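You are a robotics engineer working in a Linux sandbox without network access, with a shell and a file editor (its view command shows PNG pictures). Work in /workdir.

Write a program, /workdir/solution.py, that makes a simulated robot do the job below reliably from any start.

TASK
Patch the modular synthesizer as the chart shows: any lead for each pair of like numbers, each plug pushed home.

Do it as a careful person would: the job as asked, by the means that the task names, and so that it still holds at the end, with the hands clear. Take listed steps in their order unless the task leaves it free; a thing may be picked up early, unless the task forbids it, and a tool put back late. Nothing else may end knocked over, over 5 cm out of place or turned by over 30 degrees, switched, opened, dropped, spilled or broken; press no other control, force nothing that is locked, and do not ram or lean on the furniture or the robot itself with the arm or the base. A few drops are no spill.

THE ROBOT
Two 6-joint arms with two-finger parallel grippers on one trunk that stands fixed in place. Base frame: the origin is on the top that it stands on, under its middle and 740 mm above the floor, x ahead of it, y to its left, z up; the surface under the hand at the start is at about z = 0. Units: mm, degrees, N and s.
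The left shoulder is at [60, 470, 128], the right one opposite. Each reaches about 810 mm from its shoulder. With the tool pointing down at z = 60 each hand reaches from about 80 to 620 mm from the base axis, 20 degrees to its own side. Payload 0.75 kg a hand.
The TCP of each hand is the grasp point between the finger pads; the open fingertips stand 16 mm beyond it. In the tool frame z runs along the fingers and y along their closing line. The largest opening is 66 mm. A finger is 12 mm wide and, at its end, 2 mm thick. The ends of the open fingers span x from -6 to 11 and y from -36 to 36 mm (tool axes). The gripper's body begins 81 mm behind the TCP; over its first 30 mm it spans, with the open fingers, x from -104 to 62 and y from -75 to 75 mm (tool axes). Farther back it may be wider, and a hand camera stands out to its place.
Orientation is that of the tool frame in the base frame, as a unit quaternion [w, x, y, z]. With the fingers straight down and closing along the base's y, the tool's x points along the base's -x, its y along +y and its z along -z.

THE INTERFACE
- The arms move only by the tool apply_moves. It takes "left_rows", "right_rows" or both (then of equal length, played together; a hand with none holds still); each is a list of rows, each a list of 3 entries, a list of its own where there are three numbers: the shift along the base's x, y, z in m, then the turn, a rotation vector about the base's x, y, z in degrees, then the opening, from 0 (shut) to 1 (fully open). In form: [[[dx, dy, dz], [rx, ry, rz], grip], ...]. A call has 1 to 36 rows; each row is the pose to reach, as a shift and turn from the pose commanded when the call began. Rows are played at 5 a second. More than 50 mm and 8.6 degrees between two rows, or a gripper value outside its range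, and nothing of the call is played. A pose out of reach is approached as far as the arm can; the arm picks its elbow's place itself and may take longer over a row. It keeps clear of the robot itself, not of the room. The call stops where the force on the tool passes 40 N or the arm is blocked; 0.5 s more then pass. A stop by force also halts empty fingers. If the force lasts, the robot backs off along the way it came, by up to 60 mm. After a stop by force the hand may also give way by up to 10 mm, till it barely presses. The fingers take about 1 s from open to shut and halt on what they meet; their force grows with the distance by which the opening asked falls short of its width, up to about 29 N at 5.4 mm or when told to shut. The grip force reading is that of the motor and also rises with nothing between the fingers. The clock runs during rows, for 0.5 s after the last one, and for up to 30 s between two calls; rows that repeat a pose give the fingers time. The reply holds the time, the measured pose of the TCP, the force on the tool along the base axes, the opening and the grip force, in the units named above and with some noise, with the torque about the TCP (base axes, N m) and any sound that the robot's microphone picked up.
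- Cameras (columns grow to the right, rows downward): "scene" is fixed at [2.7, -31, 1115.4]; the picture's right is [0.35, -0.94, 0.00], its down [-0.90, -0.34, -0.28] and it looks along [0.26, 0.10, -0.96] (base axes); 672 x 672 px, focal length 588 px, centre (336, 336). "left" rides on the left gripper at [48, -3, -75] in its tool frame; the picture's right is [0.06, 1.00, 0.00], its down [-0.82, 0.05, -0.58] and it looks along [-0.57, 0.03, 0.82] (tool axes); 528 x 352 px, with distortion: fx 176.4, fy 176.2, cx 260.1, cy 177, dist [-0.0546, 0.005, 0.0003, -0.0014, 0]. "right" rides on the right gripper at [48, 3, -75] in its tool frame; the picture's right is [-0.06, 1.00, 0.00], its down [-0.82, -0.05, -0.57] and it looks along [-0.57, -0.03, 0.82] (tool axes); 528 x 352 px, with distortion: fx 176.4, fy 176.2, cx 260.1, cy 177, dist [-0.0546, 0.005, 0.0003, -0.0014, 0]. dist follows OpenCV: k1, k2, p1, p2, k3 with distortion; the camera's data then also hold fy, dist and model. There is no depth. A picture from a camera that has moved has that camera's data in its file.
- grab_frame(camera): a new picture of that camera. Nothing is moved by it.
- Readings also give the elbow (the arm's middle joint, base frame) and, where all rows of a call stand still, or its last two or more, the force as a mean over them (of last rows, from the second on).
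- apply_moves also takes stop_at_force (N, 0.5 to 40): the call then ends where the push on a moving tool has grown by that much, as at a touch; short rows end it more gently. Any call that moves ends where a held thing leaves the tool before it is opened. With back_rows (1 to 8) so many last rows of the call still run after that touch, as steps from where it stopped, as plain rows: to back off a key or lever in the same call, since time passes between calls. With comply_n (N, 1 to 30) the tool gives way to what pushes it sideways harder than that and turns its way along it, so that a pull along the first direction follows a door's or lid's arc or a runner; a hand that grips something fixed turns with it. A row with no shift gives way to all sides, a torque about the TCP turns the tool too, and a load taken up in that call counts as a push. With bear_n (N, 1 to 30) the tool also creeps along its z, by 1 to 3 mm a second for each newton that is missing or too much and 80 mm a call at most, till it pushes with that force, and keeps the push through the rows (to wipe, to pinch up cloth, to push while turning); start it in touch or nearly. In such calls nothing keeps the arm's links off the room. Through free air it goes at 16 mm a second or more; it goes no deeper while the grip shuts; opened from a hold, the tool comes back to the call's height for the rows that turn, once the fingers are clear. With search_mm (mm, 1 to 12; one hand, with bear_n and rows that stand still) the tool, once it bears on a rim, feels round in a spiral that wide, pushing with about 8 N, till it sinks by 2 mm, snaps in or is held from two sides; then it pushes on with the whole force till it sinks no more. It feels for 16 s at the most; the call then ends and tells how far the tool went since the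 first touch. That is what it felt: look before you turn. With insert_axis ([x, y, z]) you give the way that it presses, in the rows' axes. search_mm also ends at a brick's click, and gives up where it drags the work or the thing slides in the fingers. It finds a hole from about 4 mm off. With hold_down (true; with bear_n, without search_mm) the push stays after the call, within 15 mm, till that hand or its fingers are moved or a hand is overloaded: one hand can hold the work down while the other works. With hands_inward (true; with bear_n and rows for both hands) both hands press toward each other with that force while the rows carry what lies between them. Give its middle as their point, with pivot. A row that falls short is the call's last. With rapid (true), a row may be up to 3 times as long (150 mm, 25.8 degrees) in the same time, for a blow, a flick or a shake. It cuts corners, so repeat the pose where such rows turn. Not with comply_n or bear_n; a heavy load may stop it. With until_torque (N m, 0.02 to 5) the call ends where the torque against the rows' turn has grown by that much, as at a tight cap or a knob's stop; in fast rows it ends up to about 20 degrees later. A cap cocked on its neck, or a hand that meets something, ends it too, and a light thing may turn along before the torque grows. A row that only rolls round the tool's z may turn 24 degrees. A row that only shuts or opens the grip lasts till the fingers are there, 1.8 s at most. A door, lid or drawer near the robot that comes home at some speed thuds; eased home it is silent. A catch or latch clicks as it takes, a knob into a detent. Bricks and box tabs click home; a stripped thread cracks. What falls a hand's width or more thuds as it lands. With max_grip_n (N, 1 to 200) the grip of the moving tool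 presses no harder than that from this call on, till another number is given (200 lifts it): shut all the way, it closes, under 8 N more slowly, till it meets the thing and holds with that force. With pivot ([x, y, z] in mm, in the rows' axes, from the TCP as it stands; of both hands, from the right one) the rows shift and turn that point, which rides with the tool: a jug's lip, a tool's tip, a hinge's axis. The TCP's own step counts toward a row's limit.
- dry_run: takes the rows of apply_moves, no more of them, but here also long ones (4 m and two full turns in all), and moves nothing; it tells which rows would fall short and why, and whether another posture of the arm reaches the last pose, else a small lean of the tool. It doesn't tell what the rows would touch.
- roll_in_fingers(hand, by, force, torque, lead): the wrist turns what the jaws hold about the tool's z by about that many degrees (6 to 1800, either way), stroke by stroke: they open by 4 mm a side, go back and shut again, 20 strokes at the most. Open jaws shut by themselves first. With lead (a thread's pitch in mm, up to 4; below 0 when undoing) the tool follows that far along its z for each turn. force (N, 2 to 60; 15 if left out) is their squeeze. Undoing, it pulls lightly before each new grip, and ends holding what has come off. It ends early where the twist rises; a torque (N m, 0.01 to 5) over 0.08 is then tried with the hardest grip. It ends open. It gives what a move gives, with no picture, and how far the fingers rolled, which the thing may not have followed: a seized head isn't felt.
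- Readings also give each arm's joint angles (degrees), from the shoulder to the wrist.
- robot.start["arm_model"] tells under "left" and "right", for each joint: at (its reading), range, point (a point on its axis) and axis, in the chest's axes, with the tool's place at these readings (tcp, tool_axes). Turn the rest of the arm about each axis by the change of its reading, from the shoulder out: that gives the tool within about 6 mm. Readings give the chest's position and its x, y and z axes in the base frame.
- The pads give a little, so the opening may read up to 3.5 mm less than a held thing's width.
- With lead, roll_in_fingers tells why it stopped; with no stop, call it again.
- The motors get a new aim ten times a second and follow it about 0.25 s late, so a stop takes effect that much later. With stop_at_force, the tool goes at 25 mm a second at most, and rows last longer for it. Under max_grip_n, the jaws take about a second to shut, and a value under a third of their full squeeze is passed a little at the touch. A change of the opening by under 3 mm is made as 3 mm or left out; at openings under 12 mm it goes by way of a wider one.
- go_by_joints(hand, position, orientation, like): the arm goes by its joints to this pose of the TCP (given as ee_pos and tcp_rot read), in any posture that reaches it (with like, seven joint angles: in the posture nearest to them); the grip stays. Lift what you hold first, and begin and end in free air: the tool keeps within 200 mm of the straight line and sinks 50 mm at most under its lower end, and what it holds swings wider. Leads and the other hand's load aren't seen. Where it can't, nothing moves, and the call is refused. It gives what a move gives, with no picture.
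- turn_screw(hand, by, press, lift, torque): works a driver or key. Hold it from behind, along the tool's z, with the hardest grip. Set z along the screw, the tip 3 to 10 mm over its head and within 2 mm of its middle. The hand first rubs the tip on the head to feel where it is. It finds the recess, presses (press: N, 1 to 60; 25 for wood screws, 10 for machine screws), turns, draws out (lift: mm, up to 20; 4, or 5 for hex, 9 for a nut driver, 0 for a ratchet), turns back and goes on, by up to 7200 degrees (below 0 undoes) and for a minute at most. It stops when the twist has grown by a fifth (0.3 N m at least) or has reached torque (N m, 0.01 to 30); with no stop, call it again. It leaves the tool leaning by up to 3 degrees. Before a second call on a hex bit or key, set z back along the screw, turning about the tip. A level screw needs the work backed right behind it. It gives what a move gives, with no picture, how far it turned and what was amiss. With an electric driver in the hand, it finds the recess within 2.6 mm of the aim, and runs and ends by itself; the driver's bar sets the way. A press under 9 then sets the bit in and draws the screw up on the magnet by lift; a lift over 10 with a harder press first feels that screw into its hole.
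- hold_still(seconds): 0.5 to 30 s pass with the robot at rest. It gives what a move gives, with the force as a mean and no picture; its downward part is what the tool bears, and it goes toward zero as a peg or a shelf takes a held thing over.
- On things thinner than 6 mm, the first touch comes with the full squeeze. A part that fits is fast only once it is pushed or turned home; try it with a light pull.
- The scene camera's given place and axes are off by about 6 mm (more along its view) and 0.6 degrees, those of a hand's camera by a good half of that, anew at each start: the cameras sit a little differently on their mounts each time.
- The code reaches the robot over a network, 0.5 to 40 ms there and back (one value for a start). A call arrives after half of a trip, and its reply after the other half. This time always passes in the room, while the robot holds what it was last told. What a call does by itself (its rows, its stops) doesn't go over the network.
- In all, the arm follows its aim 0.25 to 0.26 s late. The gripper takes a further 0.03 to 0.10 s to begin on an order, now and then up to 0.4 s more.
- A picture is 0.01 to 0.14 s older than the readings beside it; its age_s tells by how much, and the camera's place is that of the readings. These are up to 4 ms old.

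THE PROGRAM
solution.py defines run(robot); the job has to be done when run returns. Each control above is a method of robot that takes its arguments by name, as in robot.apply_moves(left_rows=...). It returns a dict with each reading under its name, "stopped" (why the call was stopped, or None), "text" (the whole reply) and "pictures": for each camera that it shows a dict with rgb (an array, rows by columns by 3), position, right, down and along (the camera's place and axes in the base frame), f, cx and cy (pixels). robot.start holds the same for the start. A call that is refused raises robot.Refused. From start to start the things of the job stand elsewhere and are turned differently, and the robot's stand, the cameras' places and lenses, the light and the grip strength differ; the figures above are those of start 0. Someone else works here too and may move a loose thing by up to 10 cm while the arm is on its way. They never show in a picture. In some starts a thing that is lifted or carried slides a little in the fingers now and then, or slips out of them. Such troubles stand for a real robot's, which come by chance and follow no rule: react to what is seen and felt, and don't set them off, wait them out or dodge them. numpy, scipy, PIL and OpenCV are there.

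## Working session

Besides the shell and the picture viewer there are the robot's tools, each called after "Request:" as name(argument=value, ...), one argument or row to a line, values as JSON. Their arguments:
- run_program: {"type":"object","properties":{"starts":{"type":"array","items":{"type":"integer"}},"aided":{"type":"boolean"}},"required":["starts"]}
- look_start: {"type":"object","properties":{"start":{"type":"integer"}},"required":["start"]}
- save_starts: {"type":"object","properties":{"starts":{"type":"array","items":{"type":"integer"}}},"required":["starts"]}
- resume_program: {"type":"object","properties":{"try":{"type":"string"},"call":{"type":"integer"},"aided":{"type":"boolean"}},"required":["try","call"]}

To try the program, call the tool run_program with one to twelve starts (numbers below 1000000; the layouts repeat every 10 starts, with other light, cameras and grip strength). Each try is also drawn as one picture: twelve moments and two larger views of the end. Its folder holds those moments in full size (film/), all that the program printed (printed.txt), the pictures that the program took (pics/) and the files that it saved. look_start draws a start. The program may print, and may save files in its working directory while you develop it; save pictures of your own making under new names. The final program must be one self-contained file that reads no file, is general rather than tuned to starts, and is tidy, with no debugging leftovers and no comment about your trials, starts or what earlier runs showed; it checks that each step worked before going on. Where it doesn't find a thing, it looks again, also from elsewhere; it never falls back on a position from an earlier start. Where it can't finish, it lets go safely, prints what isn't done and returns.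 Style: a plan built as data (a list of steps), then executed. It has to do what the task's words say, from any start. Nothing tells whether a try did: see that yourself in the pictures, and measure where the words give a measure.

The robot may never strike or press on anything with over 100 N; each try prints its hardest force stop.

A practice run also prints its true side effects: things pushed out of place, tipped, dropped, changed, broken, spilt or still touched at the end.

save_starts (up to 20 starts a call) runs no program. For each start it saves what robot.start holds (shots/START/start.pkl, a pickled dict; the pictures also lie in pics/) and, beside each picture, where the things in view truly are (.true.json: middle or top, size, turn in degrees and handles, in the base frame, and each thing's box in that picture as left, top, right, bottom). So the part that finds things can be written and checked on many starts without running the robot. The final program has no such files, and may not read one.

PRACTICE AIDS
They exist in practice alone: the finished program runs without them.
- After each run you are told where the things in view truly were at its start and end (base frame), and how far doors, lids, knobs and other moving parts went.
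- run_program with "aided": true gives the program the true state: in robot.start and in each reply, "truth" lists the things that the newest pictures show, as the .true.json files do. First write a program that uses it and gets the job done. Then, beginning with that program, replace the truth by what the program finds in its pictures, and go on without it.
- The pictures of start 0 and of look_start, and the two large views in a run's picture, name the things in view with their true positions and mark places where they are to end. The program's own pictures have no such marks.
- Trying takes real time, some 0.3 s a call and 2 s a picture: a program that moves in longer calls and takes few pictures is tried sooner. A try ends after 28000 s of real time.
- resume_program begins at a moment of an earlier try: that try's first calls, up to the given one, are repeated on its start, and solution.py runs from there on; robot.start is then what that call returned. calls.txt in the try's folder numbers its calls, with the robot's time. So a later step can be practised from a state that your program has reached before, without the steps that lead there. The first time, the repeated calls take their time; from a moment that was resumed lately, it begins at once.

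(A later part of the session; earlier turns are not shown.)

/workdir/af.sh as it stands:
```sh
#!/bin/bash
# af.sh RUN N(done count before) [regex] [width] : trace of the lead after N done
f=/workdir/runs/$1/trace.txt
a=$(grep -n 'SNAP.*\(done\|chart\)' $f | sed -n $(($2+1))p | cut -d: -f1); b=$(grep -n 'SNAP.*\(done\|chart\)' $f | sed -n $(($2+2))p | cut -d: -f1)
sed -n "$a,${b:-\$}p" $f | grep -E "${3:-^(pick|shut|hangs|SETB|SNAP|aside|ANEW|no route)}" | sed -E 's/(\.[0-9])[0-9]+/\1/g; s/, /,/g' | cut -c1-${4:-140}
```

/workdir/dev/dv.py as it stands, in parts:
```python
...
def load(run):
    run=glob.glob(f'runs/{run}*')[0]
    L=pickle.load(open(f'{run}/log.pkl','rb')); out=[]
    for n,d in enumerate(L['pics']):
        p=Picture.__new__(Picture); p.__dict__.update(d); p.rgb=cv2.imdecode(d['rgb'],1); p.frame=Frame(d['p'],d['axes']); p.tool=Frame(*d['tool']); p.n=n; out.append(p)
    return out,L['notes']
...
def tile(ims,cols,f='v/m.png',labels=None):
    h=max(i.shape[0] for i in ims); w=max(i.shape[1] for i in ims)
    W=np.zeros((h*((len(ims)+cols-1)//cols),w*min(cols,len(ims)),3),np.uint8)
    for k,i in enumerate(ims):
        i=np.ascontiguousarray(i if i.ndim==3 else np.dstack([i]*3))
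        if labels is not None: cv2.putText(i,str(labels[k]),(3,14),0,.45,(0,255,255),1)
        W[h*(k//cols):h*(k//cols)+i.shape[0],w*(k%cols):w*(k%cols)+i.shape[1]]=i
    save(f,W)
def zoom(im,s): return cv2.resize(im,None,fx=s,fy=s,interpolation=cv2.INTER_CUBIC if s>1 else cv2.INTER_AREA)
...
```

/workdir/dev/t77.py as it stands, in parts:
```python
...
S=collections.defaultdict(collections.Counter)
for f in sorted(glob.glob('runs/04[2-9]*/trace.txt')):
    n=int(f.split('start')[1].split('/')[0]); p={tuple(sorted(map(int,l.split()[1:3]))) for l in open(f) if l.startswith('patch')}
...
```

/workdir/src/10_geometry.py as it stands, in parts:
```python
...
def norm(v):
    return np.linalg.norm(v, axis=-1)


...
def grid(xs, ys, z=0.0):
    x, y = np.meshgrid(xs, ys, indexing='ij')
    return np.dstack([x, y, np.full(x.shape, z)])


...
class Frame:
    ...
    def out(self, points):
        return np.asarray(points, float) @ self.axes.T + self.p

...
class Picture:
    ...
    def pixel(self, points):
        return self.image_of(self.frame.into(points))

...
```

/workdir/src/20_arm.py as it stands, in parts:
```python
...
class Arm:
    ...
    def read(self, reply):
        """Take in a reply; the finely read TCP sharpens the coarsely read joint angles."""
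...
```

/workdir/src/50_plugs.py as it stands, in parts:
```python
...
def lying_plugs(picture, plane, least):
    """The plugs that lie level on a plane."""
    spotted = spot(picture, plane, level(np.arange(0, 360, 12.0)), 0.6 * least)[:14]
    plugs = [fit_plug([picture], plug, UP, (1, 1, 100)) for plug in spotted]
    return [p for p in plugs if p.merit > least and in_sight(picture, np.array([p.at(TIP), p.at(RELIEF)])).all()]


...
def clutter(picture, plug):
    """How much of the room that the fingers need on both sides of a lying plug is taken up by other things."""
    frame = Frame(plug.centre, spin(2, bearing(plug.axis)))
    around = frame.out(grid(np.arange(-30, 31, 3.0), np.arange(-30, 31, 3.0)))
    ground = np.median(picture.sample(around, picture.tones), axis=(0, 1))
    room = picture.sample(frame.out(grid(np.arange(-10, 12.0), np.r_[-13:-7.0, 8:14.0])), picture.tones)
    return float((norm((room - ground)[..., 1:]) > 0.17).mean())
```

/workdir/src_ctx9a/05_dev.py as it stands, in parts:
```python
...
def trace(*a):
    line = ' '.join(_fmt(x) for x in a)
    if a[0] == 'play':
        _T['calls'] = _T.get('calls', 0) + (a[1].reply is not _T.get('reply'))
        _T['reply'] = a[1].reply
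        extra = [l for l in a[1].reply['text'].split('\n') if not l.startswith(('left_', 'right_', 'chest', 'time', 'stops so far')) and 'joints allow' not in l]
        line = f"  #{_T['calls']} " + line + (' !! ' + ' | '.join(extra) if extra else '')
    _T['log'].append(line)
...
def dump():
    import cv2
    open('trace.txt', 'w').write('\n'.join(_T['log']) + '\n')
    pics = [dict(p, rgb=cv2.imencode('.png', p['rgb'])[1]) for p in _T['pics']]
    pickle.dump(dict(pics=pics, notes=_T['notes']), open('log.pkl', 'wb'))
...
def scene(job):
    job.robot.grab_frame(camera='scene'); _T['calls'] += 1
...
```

View /workdir/v/a.png

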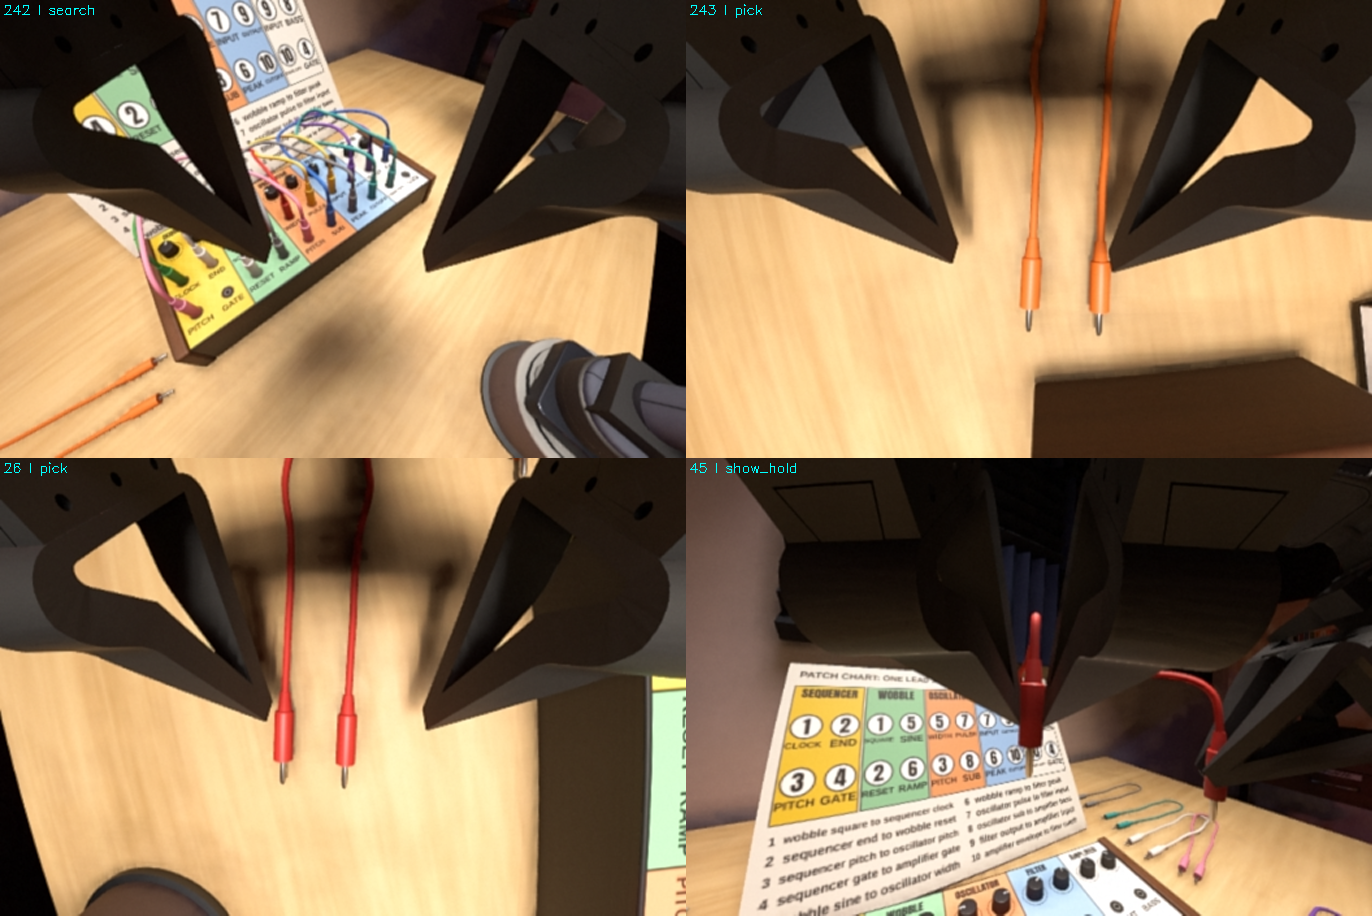

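View /workdir/v/m.png

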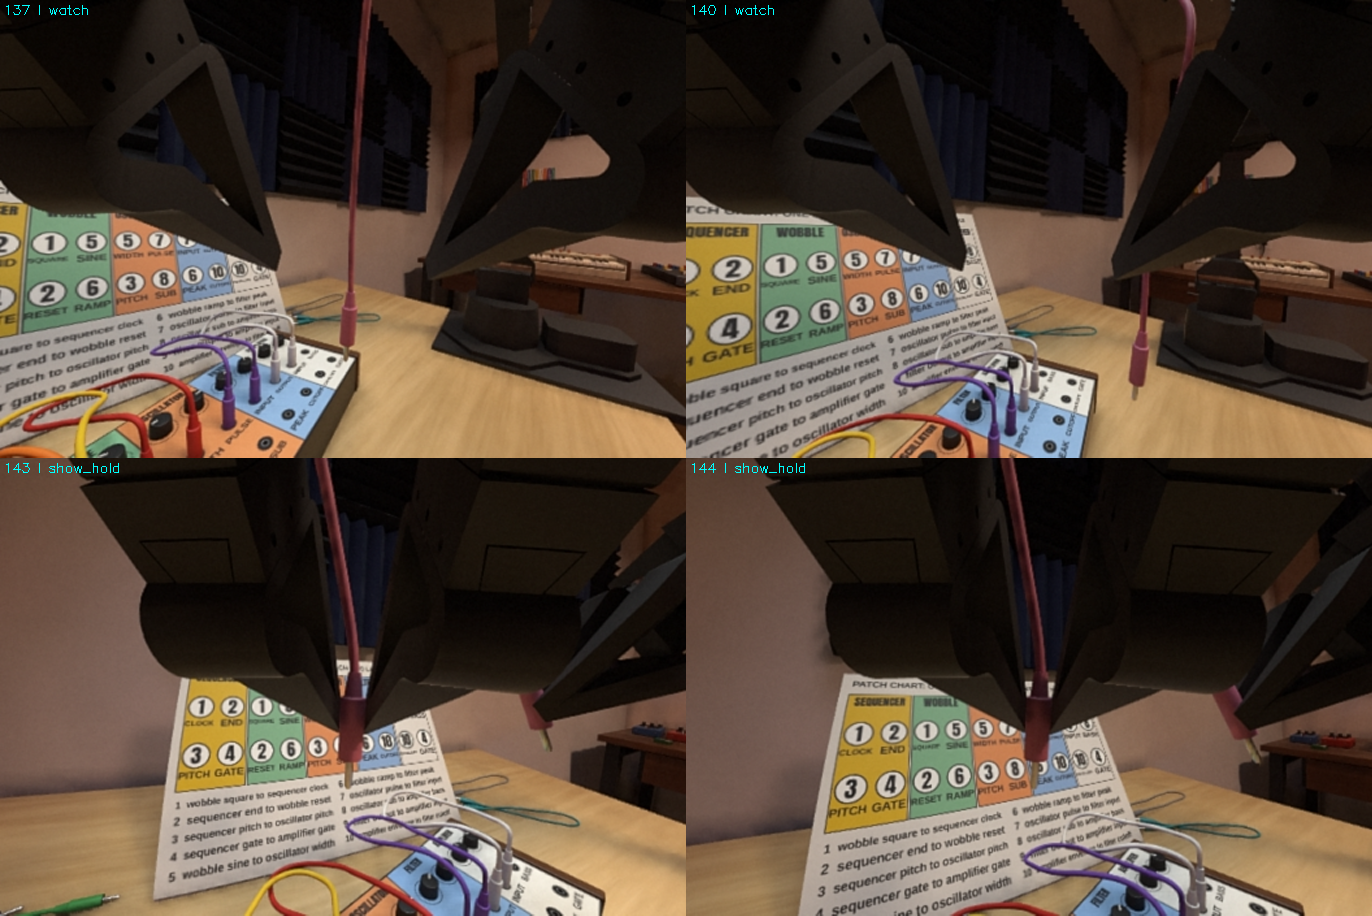

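```bash
cd /workdir && cat > dev/t78.py <<'E'
import re,glob,sys,numpy as np
R=[];names=[]
for d in sorted(sum([glob.glob(f'runs/{a}*') for a in sys.argv[1:]],[])):
    L=open(d+'/trace.txt').read().split('\n')
    for i,l in enumerate(L):
        if l.startswith('SNAP') and l.endswith('one'):
            o={}
            for x in L[i+1:i+3]:
                m=re.findall(r'\[[^\]]*\]',x); s=1 if ' left ' in x else -1
                o[s]=(np.array(eval(m[0])[:3])-[180,85*s,315],np.array(eval(m[1])))
            later=[]
            for j in range(i+3,i+24):
                if ' play ' in L[j] and ' play ' in L[j+1] and L[j].split()[0]==L[j+1].split()[0]:
                    later.append(sum(eval(re.findall(r'\[[^\]]*\]',x)[1])[1]*(-1 if ' play left ' in x else 1) for x in L[j:j+2]))
            R.append([max(np.linalg.norm(o[s][0]) for s in o),o[-1][1][1]-o[1][1][1],max(later or [0])]); names.append(d[5:]+l)
R=np.array(R); print(len(R)); print(np.percentile(R,[0,5,50,95,99,100],axis=0).T.round(1))
for k in np.argsort(-R[:,0])[:6]: print(names[k],R[k].round(1))
for k in np.argsort(-R[:,2])[:4]: print(names[k],R[k].round(1))
E
python3 dev/t78.py 043 044 046 047 048
cat > dev/t79.py <<'E'
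import sys,os; sys.path.insert(0,'dev')
from dv import *
P,N=load('048_start106')
for n,c in ((243,[243.6,282.4,.52]),(26,[132.5,127.8,.52])):
    for sg in (0,1,1.5,2):
        p=copy.copy(P[n]); p.__dict__.pop('tones',None)
        if sg: p.rgb=cv2.GaussianBlur(p.rgb,(0,0),sg)
        around = grid(np.arange(-36, 37, 2.0), np.arange(-36, 37, 2.0))+c
        print(n,sg,[(g.centre[:2].round(1).tolist(),round(g.merit,2)) for g in lying_plugs(p,around,.05)[:4]])
tile([zoom(P[n].rgb[70:200,190:330][::-1,::-1],5) for n in (243,26)],2)
E
python3 dev/t79.py; grep -c '^pick None' runs/04[4678]*/trace.txt | grep -v ':0' | sed 's#runs/##; s#/trace.txt##' | tr '\n' ' '
```

```text
243 0 [([209.2, 312.8], 0.13), ([263.4, 306.7], 0.18), ([244.3, 290.8], 0.09), ([279.0, 285.8], 0.08)]
243 1 [([242.0, 281.5], 0.12), ([209.3, 312.9], 0.13), ([263.7, 305.7], 0.12), ([279.0, 285.2], 0.09)]
243 1.5 [([242.1, 281.6], 0.26), ([210.4, 317.7], 0.15), ([263.8, 305.6], 0.11), ([280.2, 291.2], 0.18)]
243 2 [([242.2, 281.9], 0.44), ([210.3, 317.4], 0.18), ([279.1, 285.0], 0.15), ([263.7, 305.7], 0.11)]
26 0 [([131.6, 128.9], 0.26), ([98.4, 133.7], 0.38), ([98.6, 134.7], 0.41), ([168.0, 153.2], 0.19)]
26 1 [([131.6, 129.0], 0.43), ([98.5, 133.9], 0.51), ([155.8, 149.0], 0.16), ([156.1, 163.1], 0.1)]
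26 1.5 [([131.6, 129.1], 0.6), ([98.6, 134.2], 0.63), ([101.4, 148.6], 0.15), ([155.9, 149.7], 0.13)]
26 2 [([131.6, 129.3], 0.75), ([98.6, 133.8], 0.71), ([100.5, 145.0], 0.15), ([170.2, 153.3], 0.2)]
044_start54:16 044_start55:7 044_start72:2 044_start77:9 046_start84:1 046_start85:6 046_start87:8 047_start92:20 047_start95:2 047_start97:6 048_start102:9 048_start104:8 048_start106:22 048_start109:2 Traceback (most recent call last):
  File "/workdir/dev/t78.py", line 13, in <module>
    if ' play ' in L[j] and ' play ' in L[j+1] and L[j].split()[0]==L[j+1].split()[0]:
                   ~^^^
IndexError: list index out of range
```

View /workdir/v/m.png

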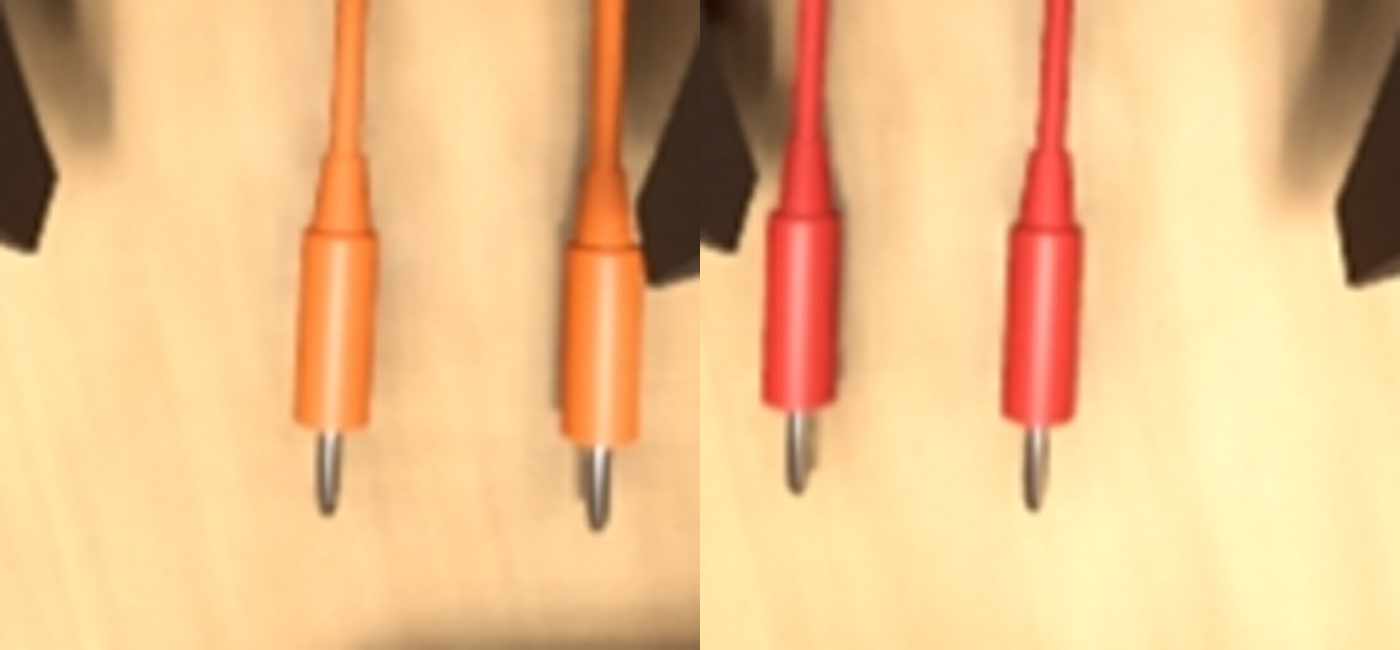

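```bash
cd /workdir && sed -i 's/range(i+3,i+24)/range(i+3,min(i+24,len(L)-1))/' dev/t78.py && python3 dev/t78.py 043 044 046 047 048
cat > dev/t80.py <<'E'
import sys,os,re; os.environ['OMP_NUM_THREADS']='1'; sys.path.insert(0,'dev')
from dv import *
cv2.setNumThreads(1)
def one(run):
    P,N=load(run); out=[]; L=open(f'runs/{run}/trace.txt').read().split('\n')
    for a,l in zip(L,L[1:]):
        if not l.startswith('pick '): continue
        m=re.findall(r'\[[^\]]*\]',l); c=np.array(eval(m[-2]))
        if eval(m[-1])[1]>-30: continue
        n=int(a.split()[2]); r=[]
        for k in (0,7):
            p=copy.copy(P[n]); p.__dict__.pop('tones',None)
            if k: p.rgb=cv2.morphologyEx(p.rgb,cv2.MORPH_OPEN,cv2.getStructuringElement(cv2.MORPH_ELLIPSE,(k,k)))
            around = grid(np.arange(-36, 37, 2.0), np.arange(-36, 37, 2.0))+c
            g=min(lying_plugs(p,around,.15),key=lambda s:norm(s.centre-c)-30*s.merit,default=None)
            r+=[g.merit,*(g.centre-c)[:2],clutter(P[n],g)] if g else [0,99,99,0]
        out.append((run,n,l.split()[1]=='None',r))
    return out
if __name__=='__main__':
    import multiprocessing as mp
    R=sum(mp.Pool().map(one,[d[5:] for a in sys.argv[1:] for d in sorted(glob.glob(f'runs/{a}*'))]),[])
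    pickle.dump(R,open('/tmp/t80.pkl','wb'))
    A=np.array([r[3] for r in R]); print(len(A)); ok=(A[:,0]>.3)&(A[:,4]>.3)
    print(np.percentile(A[:,[0,4]],[1,5,25,50,75],axis=0).T, np.percentile(norm(A[ok,1:3]-A[ok,5:7]),[50,90,95,99]))
    for r in R:
        x=r[3]
        if x[0]<.3 or norm(np.array(x[1:3])-x[5:7])>2: print(r[0],r[1],int(r[2]),np.array(x).round(2).tolist())
E
python3 dev/t80.py 047 048 | cut -c1-110 | head -70
```

```text
995
[[  1.    2.3   6.3 427.1 492.  494.8]
 [ -3.8  -0.8   3.2   5.2   5.8  24.9]
 [ -5.2  -3.5   1.    8.8   9.5  46. ]]
048_start108SNAP 995 done [494.8  -2.5   2.5]
043_start871238SNAP 903 done [4.947e+02 4.000e-01 3.300e+00]
046_start89SNAP 1020 done [494.7  -1.8   2.4]
044_start78SNAP 910 done [494.2   1.8   2.9]
044_start72SNAP 960 done [493.1   2.2   3.8]
048_start102SNAP 1040 done [492.9  -0.6   3.6]
048_start105SNAP 561 one [25.1 24.9 46. ]
043_start65SNAP 362 one [ 4.   4.2 10. ]
043_start55SNAP 349 one [2.7 3.8 9.8]
043_start66SNAP 628 one [4.6 5.2 9.6]
269
[[0.   0.15 0.6  0.77 0.81]
 [0.48 0.61 0.76 0.81 0.84]] [0.18 0.35 0.44 0.71]
047_start97 197 1 [0.36, -3.89, -3.43, 0.33, 0.48, -1.84, -2.64, 0.44]
047_start97 200 1 [0.28, -4.04, -0.92, 0.3, 0.48, -1.86, -0.37, 0.45]
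048_start102 45 1 [0.29, -1.82, -1.28, 0.0, 0.84, -1.84, -1.13, 0.0]
048_start102 46 0 [0.26, -1.9, -1.55, 0.0, 0.83, -1.86, -1.43, 0.0]
048_start104 172 1 [0.42, -1.91, 0.43, 0.69, 0.29, -0.7, -1.97, 0.55]
048_start106 26 0 [0.26, -0.93, 1.08, 0.0, 0.84, -0.93, 1.25, 0.0]
048_start106 51 0 [0.34, 36.99, 24.42, 0.0, 0.81, -2.71, -1.03, 0.0]
048_start106 70 1 [0.0, 99.0, 99.0, 0.0, 0.81, -2.68, -0.76, 0.0]
048_start106 71 1 [0.16, -0.82, 8.06, 0.0, 0.81, -2.37, -0.23, 0.0]
048_start106 93 1 [0.21, 20.46, 21.07, 0.03, 0.79, -0.55, -0.52, 0.0]
048_start106 94 1 [0.15, 0.54, 10.29, 0.0, 0.81, -0.99, -1.16, 0.0]
048_start106 114 1 [0.0, 99.0, 99.0, 0.0, 0.81, -0.9, -0.49, 0.0]
048_start106 115 1 [0.16, 0.67, 11.18, 0.0, 0.77, -0.89, -0.61, 0.0]
048_start106 206 1 [0.18, -37.93, 32.95, 0.0, 0.79, -2.83, -6.41, 0.0]
048_start106 207 1 [0.0, 99.0, 99.0, 0.0, 0.8, -1.85, -1.69, 0.0]
048_start106 229 1 [0.23, -3.56, -1.72, 0.0, 0.81, -2.39, -1.26, 0.0]
048_start106 230 1 [0.15, 19.88, 14.28, 0.12, 0.78, -2.3, -1.1, 0.0]
048_start106 233 1 [0.0, 99.0, 99.0, 0.0, 0.8, -0.5, -0.47, 0.0]
048_start106 234 1 [0.0, 99.0, 99.0, 0.0, 0.79, -0.71, -0.63, 0.0]
048_start106 243 1 [0.17, 19.59, 25.19, 0.03, 0.78, -1.72, -1.58, 0.0]
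048_start106 245 1 [0.0, 99.0, 99.0, 0.0, 0.78, -1.96, -1.22, 0.0]
048_start106 247 1 [0.17, -1.16, 3.71, 0.0, 0.8, -2.26, -1.21, 0.0]
048_start106 248 1 [0.0, 99.0, 99.0, 0.0, 0.81, -2.66, -5.4, 0.0]
048_start106 251 1 [0.15, 37.75, 32.22, 0.0, 0.82, -2.35, -0.35, 0.0]
048_start106 254 1 [0.0, 99.0, 99.0, 0.0, 0.82, -1.06, -0.82, 0.0]
048_start106 255 1 [0.0, 99.0, 99.0, 0.0, 0.81, -1.0, -0.44, 0.0]
048_start106 264 1 [0.0, 99.0, 99.0, 0.0, 0.78, -2.64, -5.83, 0.0]
048_start106 266 1 [0.18, 17.33, 25.86, 0.1, 0.83, -3.09, -5.76, 0.0]
048_start106 268 1 [0.0, 99.0, 99.0, 0.0, 0.79, -2.6, -5.85, 0.0]
```

```bash
cd /workdir && python3 - <<'E'
import cv2,numpy as np
a=cv2.imread('runs/048_start105/pics/580_scene.png'); cv2.imwrite('v/a.png',cv2.resize((255*(a[200:520,130:520]/255.)**.6).astype('uint8'),None,fx=2.5,fy=2.5,interpolation=cv2.INTER_CUBIC))
E
./af.sh 048_start108 9 'hang|alone|SETBACK|shut|pick|play left.*4[0-9][0-9]\.[0-9], -[56]|play right.*4[0-9][0-9]\.[0-9], [56]' 140; grep -E 'pic .* watch' runs/048_start108/trace.txt | awk 'NR%3==1{printf $3" "}'
```

```text
  #1062 pic 284 right pick
pick 0.9 [370.9,-264.6,-6.6] [372.9,-264.6,-6.6] [100.0,0.0,0.0]
shut 2.5
  #1081 pic 286 right pick
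pick 0.8 [381.4,-318.9,-3.6] [383.7,-318.7,-3.6] [-14.0,-38.0,0.0]
shut 8.7
  #1095 play right t=1518.1 at [138.9,-100.7,457.2,59.6,35.5,-0.1] F [0.7,-3.0,-2.9] w 8.7 [0.3,0.8,-0.6,0.3,0.1,0.1]
hanging 0.3 0.4 0.6
hangs [-35.7,2.9,27.5] [10.5,24.3] 0.3 0.5 
alone 0.0
  #1106 play right t=1536.4 at [161.6,-103.0,439.5,60.4,35.2,0.0] F [-0.3,3.3,1.9] w 8.7 [-0.4,-0.3,0.3,0.0,-0.0,-0.0]
hanging 0.2 0.5 0.6
hangs [-35.7,4.6,28.2] [4.2,28.0] 0.8 0.3 
alone 0.0
  #1117 play right t=1554.7 at [188.3,-107.5,421.6,60.0,34.9,-0.0] F [0.7,4.6,4.8] w 8.7 [0.0,-0.8,1.2,-0.0,-0.7,0.0]
hanging 0.3 0.4 0.6
hangs [-35.7,2.2,27.4] [13.5,21.8] 0.4 0.5 
alone 0.0
  #1128 play right t=1572.9 at [210.7,-109.3,400.8,60.1,34.6,0.0] F [1.1,4.7,4.5] w 8.7 [-0.5,-0.4,0.1,0.1,-0.2,-0.5]
hanging 0.0 0.0 0.0
  #1139 play right t=1589.5 at [139.5,-99.4,477.7,59.7,35.1,0.1] F [-0.4,-4.3,-6.9] w 8.7 [0.7,1.3,-2.3,-0.3,1.3,0.1]
hanging 0.0 0.1 0.0
  #1150 play right t=1605.0 at [136.1,-99.7,458.1,59.9,35.1,0.1] F [0.7,4.4,5.6] w 8.7 [0.0,-0.8,1.2,0.2,-0.6,0.1]
hanging 0.2 0.4 0.6
hangs [-39.2,3.3,26.7] [6.2,28.8] 0.6 0.3 
alone 0.0
  #1161 play right t=1623.5 at [162.0,-101.1,439.2,60.2,35.2,-0.1] F [0.6,4.3,4.2] w 8.7 [-0.5,-0.5,0.3,0.3,0.1,-0.3]
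SETBACK take_other_end 9 no plug is seen hanging still
  #1164 play right t=1625.4 at [162.0,-100.2,438.7,60.3,35.4,0.0] F [0.4,3.0,4.3] w 8.7 [0.0,0.0,-0.2,-0.0,0.3,0.0]
  #1166 play right t=1627.4 at [138.7,-97.8,452.7,60.1,35.0,-0.2] F [-0.2,-4.9,-6.5] w 8.7 [0.5,0.6,-1.2,-0.2,0.7,0.5]
hanging 0.2 0.4 0.6
hangs [-35.1,6.5,22.3] [8.6,28.2] 0.6 0.3 
alone 0.0
  #1177 play right t=1645.9 at [162.7,-102.8,440.1,60.0,35.1,0.2] F [-0.2,4.5,5.0] w 8.7 [-0.2,-0.7,1.2,0.0,-0.6,-0.2]
hanging 0.2 0.4 0.5
hangs [-34.8,5.8,21.1] [7.5,28.5] 0.9 0.3 
alone 0.0
  #1188 play right t=1664.3 at [186.5,-109.4,423.3,60.1,35.0,0.2] F [-0.5,4.4,5.2] w 8.7 [-0.0,0.1,-0.6,-0.1,0.3,-0.2]
hanging 0.3 0.4 0.6
hangs [-35.5,5.9,22.2] [9.5,27.3] 0.5 0.4 
alone 0.0
  #1199 play right t=1682.8 at [211.7,-112.2,408.8,59.8,34.9,0.2] F [0.9,3.2,3.6] w 8.7 [-0.1,-1.0,1.1,0.0,-0.4,-0.5]
hanging 0.1 0.3 0.3
  #1210 play right t=1699.7 at [137.7,-97.9,477.2,59.9,34.8,-0.6] F [0.0,-2.9,-6.1] w 8.7 [0.0,0.6,-1.2,0.4,0.4,0.3]
hanging 0.1 0.4 0.2
hangs [-38.0,3.1,44.4] [11.0,27.2] 1.7 0.3 
alone 0.0
  #1221 play right t=1717.8 at [162.8,-101.5,451.0,60.2,35.3,0.3] F [0.0,5.4,5.7] w 8.7 [-0.1,-0.5,1.4,-0.1,-0.6,-0.0]
hanging 0.3 0.4 0.5
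hangs [-11.7,1.0,19.0] [5.0,29.4] 0.1 0.4 
alone 0.0
shut 9.5
27 30 47 50 53 56 59 62 65 68 71 74 90 93 110 113 129 132 135 138 141 144 147 150 153 156 173 176 194 197 214 217 235 238 287 290 293 296 299 302 305 308 311 314 317 320 323 326 329 332 335 338 341 344 347 350 353 356 
```

View /workdir/v/a.png

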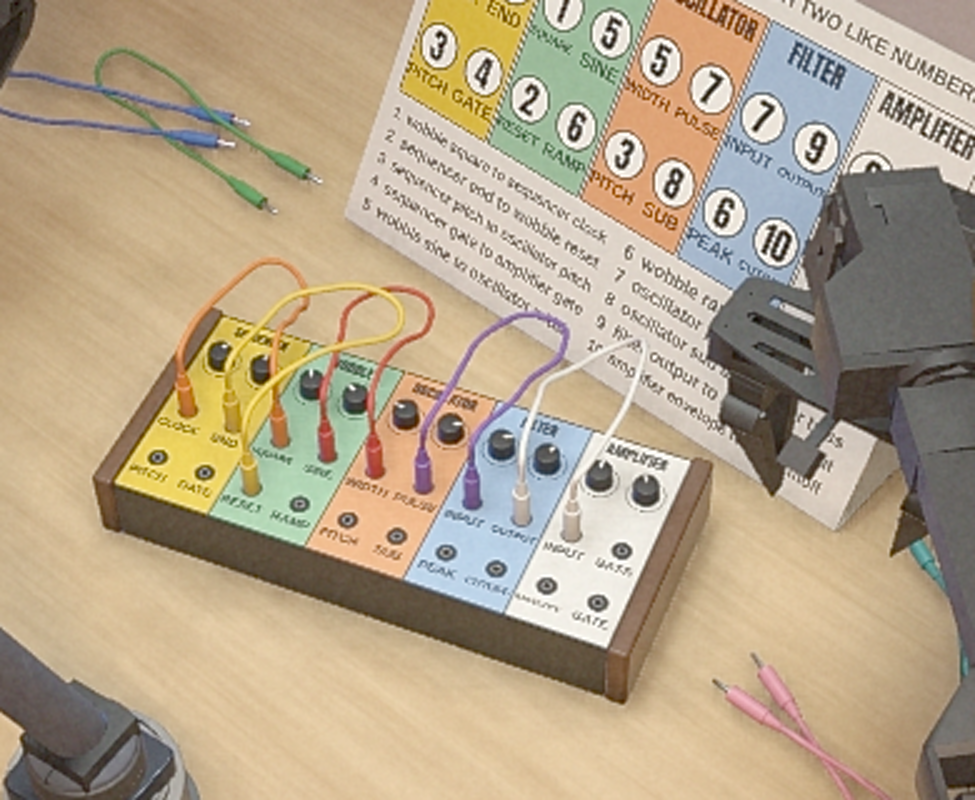

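```bash
cd /workdir && python3 - <<'E'
import cv2,numpy as np,glob
a=cv2.imread('runs/048_start105/pics/617_scene.png')
f=sorted(glob.glob('runs/048_start108/pics/*scene.png'),key=lambda f:int(f.split('/')[-1].split('_')[0]))[-2]; b=cv2.imread(f)
cv2.imwrite('v/a.png',np.hstack([cv2.resize((255*(x[220:560,160:500]/255.)**.6).astype('uint8'),None,fx=2,fy=2,interpolation=cv2.INTER_CUBIC) for x in (a,b)]))
E
python3 dev/dv.py 048_start108 f 3 0.85 287 293 299 290 296 302
```

```text
(no output)
```

View /workdir/v/a.png

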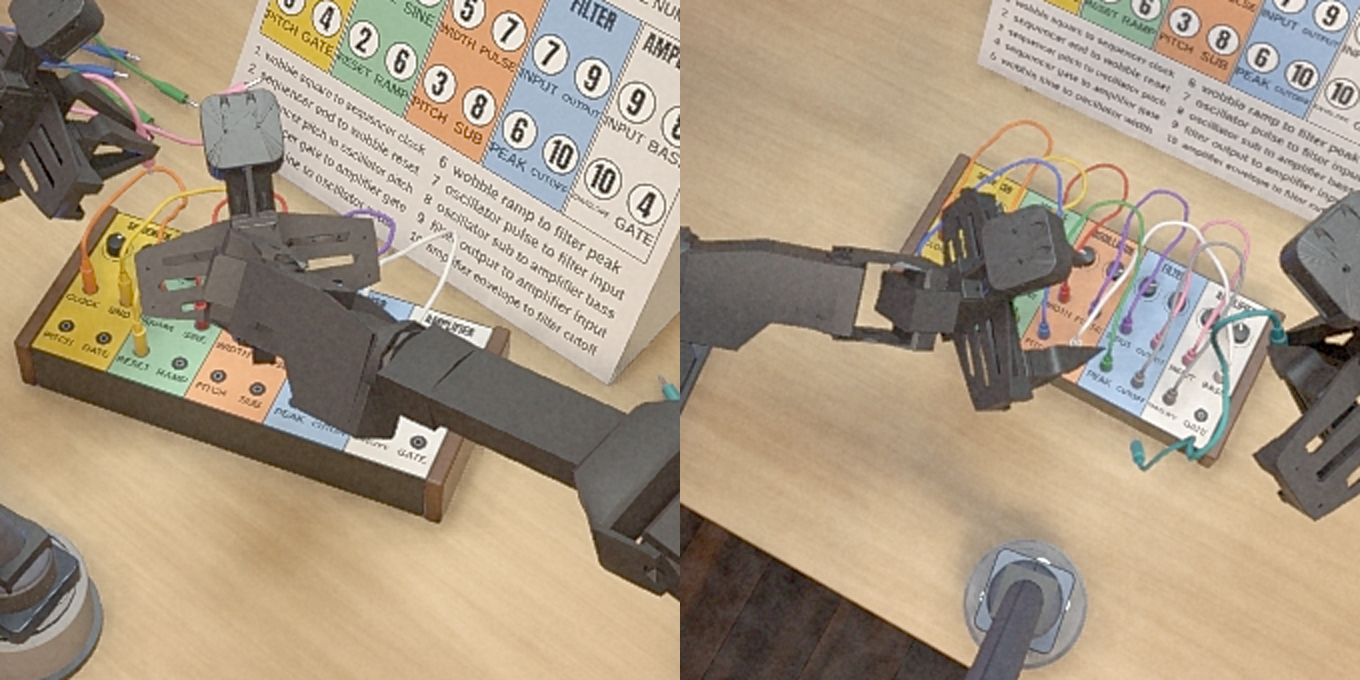

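View /workdir/v/m.png

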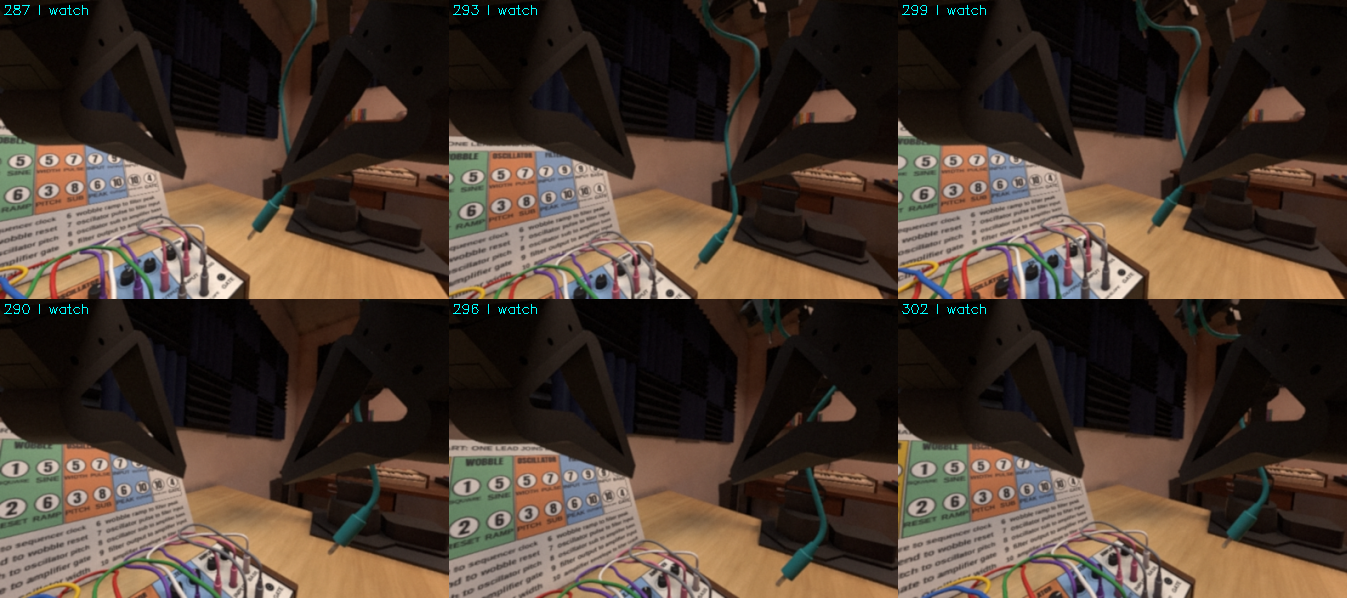

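```bash
cd /workdir && python3 - <<'E'
import re,glob,numpy as np
for d in sorted(glob.glob('runs/04[4678]*')):
    seq=[]
    for l in open(d+'/trace.txt'):
        if l.startswith('hangs'): m=re.findall(r'\[[^\]]*\]',l); seq[-1]=str(np.round(eval(m[0])).astype(int).tolist()).replace(' ','')+'~%.0f'%float(l.split()[-2])
        if l.startswith('hanging'): seq.append('-')
        if l.startswith('shut'):
            if len(seq)>2 or (len(seq)==2 and seq[0]!='-' and np.linalg.norm(eval(seq[0].split('~')[0]))>28): print(d[5:],*seq[:8])
            seq=[]
E
sed -n '/#1095 /,/#1106 /p' runs/048_start102/trace.txt | cut -c1-150; grep -B16 -A22 '^seated.*False' runs/048_start100/trace.txt | grep -vE 'play|aim' | cut -c1-120
```

```text
044_start55 [11,-9,48]~0 [2,-3,16]~1
044_start68 [18,-25,27]~0 [4,-6,7]~0
044_start74 [-8,6,2]~3 - [-9,2,-1]~1
044_start78 - - [-10,2,2]~1
044_start78 [-9,7,0]~4 - [-10,3,-2]~0
044_start78 [-31,7,17]~2 [-31,9,17]~1 - - [11,-7,-5]~1
046_start80 - - [-13,2,1]~1
046_start80 - - [-18,-5,1]~0
046_start80 - - [-7,4,0]~2
046_start82 - [-17,-3,25]~4 [-6,-2,8]~1
046_start82 - - [-10,2,1]~0
046_start82 - - [-9,5,2]~1
046_start84 [-29,51,19]~1 [-11,17,3]~2
046_start85 [16,-36,16]~0 [6,-13,4]~0
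046_start86 - - [-10,1,-4]~0
046_start88 - - [-14,5,0]~0
046_start88 [-9,6,0]~5 - [-10,3,-2]~0
046_start88 [-35,4,25]~0 [-35,5,26]~0 [-35,4,25]~0 - [39,-6,-28]~1 [12,-1,-12]~0
046_start89 [29,-26,5]~1 [24,-17,7]~1 [21,-14,1]~1
046_start89 [21,-19,-1]~1 [20,-16,0]~1
046_start89 [-1,7,52]~1 [-1,1,13]~1
047_start90 - - [-15,-1,-34]~1 - [-14,-5,23]~1
047_start90 [-26,3,11]~0 [-7,2,5]~0
047_start92 - - [-9,0,-34]~0 - [-6,0,26]~1
047_start98 [-6,-3,-4]~3 - - - [-5,-1,20]~0
047_start98 [11,-23,46]~3 [3,-8,17]~0
048_start100 - [-6,0,2]~6 [-9,-10,5]~0
048_start100 - - [-13,1,-33]~1 - [-12,-3,24]~0
048_start101 - - [-15,0,-30]~0 - [-14,2,29]~2 [-9,0,9]~1
048_start101 [-7,-4,2]~3 - - - [-5,-1,25]~1
048_start102 - - [-10,-2,-32]~0 - [-7,0,26]~0
048_start102 [-7,4,4]~4 - [-6,1,-32]~0 - [-6,3,28]~2 [-4,0,8]~1
048_start103 [-38,7,38]~0 [-12,7,12]~1
048_start104 - - - - [-11,3,19]~1
048_start105 [12,-16,1]~6 [13,-18,0]~3 [12,-14,3]~0
048_start105 [11,49,0]~2 [4,13,-1]~1
048_start107 [-11,-7,49]~6 [-4,4,13]~2
048_start108 - - - - [-8,4,20]~0
048_start108 [-5,-5,5]~3 - - - [-4,-5,21]~1
048_start108 [-36,3,28]~0 [-36,5,28]~1 [-36,2,27]~0 - - [-39,3,27]~1 [-35,7,22]~1 [-35,6,21]~1
peck [0.0, 0.0] [0.14, 0.02, -4.5] [-2.8, -1.2, 8.0]
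push 10 [-0.4, -0.09, -3.86] -0.59 [0.95, 4.17, 9.42] None 
push 19 [-0.86, 0.0, -8.29] -0.43 [0.53, -0.67, 19.95] None 
push 21 [-1.54, -0.04, -14.95] -0.53 [1.03, 2.4, 18.55] None 
seated 8 False
settle [-0.67, 1.25, -0.47]
push 10 [-0.18, -0.39, -0.01] -0.28 [-0.33, -0.23, 8.52] None 
push 20 [-0.14, -0.4, -0.1] -0.28 [-0.83, 0.54, 19.76] None 
push 26 [0.14, -2.16, -3.67] -0.46 [4.17, 5.73, 21.76] snap 
push 21 [1.36, -1.61, -4.69] -0.45 [1.05, -0.23, 18.59] None 
SNAP 361 half
  #364 pic 108 left plug_in
hold 0.71 [-1.28, -3.37] -0.14 54.68 9.00 
```

```bash
cd /workdir && cat > dev/t81.py <<'E'
import sys,os,re; sys.path.insert(0,'dev')
from dv import *
ims=[];lab=[]
for run in ['047_start90','047_start92','048_start100','048_start104','048_start108','047_start98']:
    P,N=load(run); L=[l for l in open(f'runs/{run}/trace.txt') if l.startswith(('hanging','hangs'))]
    H=[(l.split()[1:],i+1<len(L) and L[i+1].startswith('hangs')) for i,l in enumerate(L) if l.startswith('hanging')]
    bad=[k for k,h in enumerate(H) if not h[1]][:2]
    for k in bad:
        ids,place,tone=N['hang2'][k]; print(run,ids[0][0],H[k][0],tone)
        for s in ids:
            p=P[s[0]]; u,v=p.pixel(place).astype(int); im=np.pad(p.rgb,((80,80),(80,80),(0,0)))[v+30:v+130,u+30:u+130]
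            ims.append(zoom(im[::-1,::-1],1.7)); lab.append(f'{run[9:]} {s[0]}')
tile(ims,8,labels=lab)
E
python3 dev/t81.py; grep -n -B8 -A6 'left the tool' runs/048_start102/trace.txt | cut -c1-140
```

```text
047_start90 69 ['0.22', '0.62', '0.53'] [2.87 0.37 0.69]
047_start90 75 ['0.02', '0.53', '0.13'] [2.87 0.37 0.69]
047_start92 47 ['0.29', '0.37', '0.73'] [2.84 0.44 0.75]
047_start92 53 ['0.00', '0.06', '0.18'] [2.84 0.44 0.75]
048_start100 27 ['0.42', '0.67', '0.78'] [2.76 0.65 0.47]
048_start100 112 ['0.33', '0.54', '0.57'] [2.9  0.42 0.74]
048_start104 47 ['0.14', '0.76', '0.64'] [ 2.84  0.23 -0.29]
048_start104 53 ['0.02', '0.57', '0.09'] [ 2.84  0.23 -0.29]
048_start108 47 ['0.17', '0.59', '0.54'] [ 2.84  0.21 -0.33]
048_start108 53 ['0.01', '0.62', '0.08'] [ 2.84  0.21 -0.33]
047_start98 72 ['0.30', '0.58', '0.76'] [3.1  0.38 0.12]
047_start98 205 ['0.00', '0.25', '0.03'] [ 2.86 -0.19 -0.48]
1653-  #1094 pic 286 right search
1654-plugs [374.96, -213.54, 0.65] [388.5, -218.95, 0.62]
1655-  #1096 play right t=1505.8 at [364.6, -240.2, 36.5, -111.4, -37.6, 0.2] F [0.87, 0.03, 2.2] w 66.1 [-0.07, 0.47, 0.5, 0.7, 0.34, -0.94
1656-  #1097 pic 287 right pick
1657-pick 0.84 [371.53, -215.18, 4.34] [374.96, -213.54, 4.34] [-111.35, -38.0, 0.0]
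1658-  #1099 play right t=1507.5 at [367.8, -224.8, 28.6, -111.6, -38.1, -0.1] F [-2.84, -1.81, 1.4] w 19.4 [0.14, 0.75, -0.53, 0.02, 0.06, 
1659-  #1100 play right t=1509.2 at [370.9, -223.9, 24.2, -111.5, -39.1, 0.3] F [-2.28, -1.84, 11.94] w 19.1 [0.15, 1.32, 0.59, -0.67, -0.54
1660-down right t=1509.2 at [370.9, -223.9, 24.2, -111.5, -39.1, 0.3] F [-2.28, -1.84, 11.94] w 19.1 [-1.86, 2.6, 10.18]
1661:  #1101 play right t=1510.7 at [370.9, -223.6, 25.2, -111.3, -39.1, 0.2] F [-0.5, 1.8, 1.7] w 0.0 [0.06, 0.09, 0.16, 0.6, -0.32, -0.5] 
1662-shut 0.00
1663-  #1102 play right t=1512.2 at [371.2, -223.8, 25.3, -111.4, -39.1, 0.3] F [-0.39, 0.16, 0.81] w 19.1 [0.0, 0.02, 0.0, 0.0, 0.1, 0.0]
1664-  #1103 play right t=1517.3 at [267.5, -301.0, 160.3, 10.0, 0.4, 0.1] F [2.8, 2.5, 1.1] w 19.1 [0.37, -0.46, 0.37, -0.01, 0.15, -0.05]
1665-  #1105 play right t=1522.1 at [379.7, -246.7, 35.2, -107.5, -38.3, 0.2] F [1.11, 0.04, 2.32] w 65.5 [0.25, 0.31, -0.06, -1.6, 0.37, 1.
1666-  #1106 pic 288 right pick
1667-pick 0.80 [386.81, -220.2, 4.34] [388.5, -218.95, 4.34] [-107.28, -38.0, 0.0]
```

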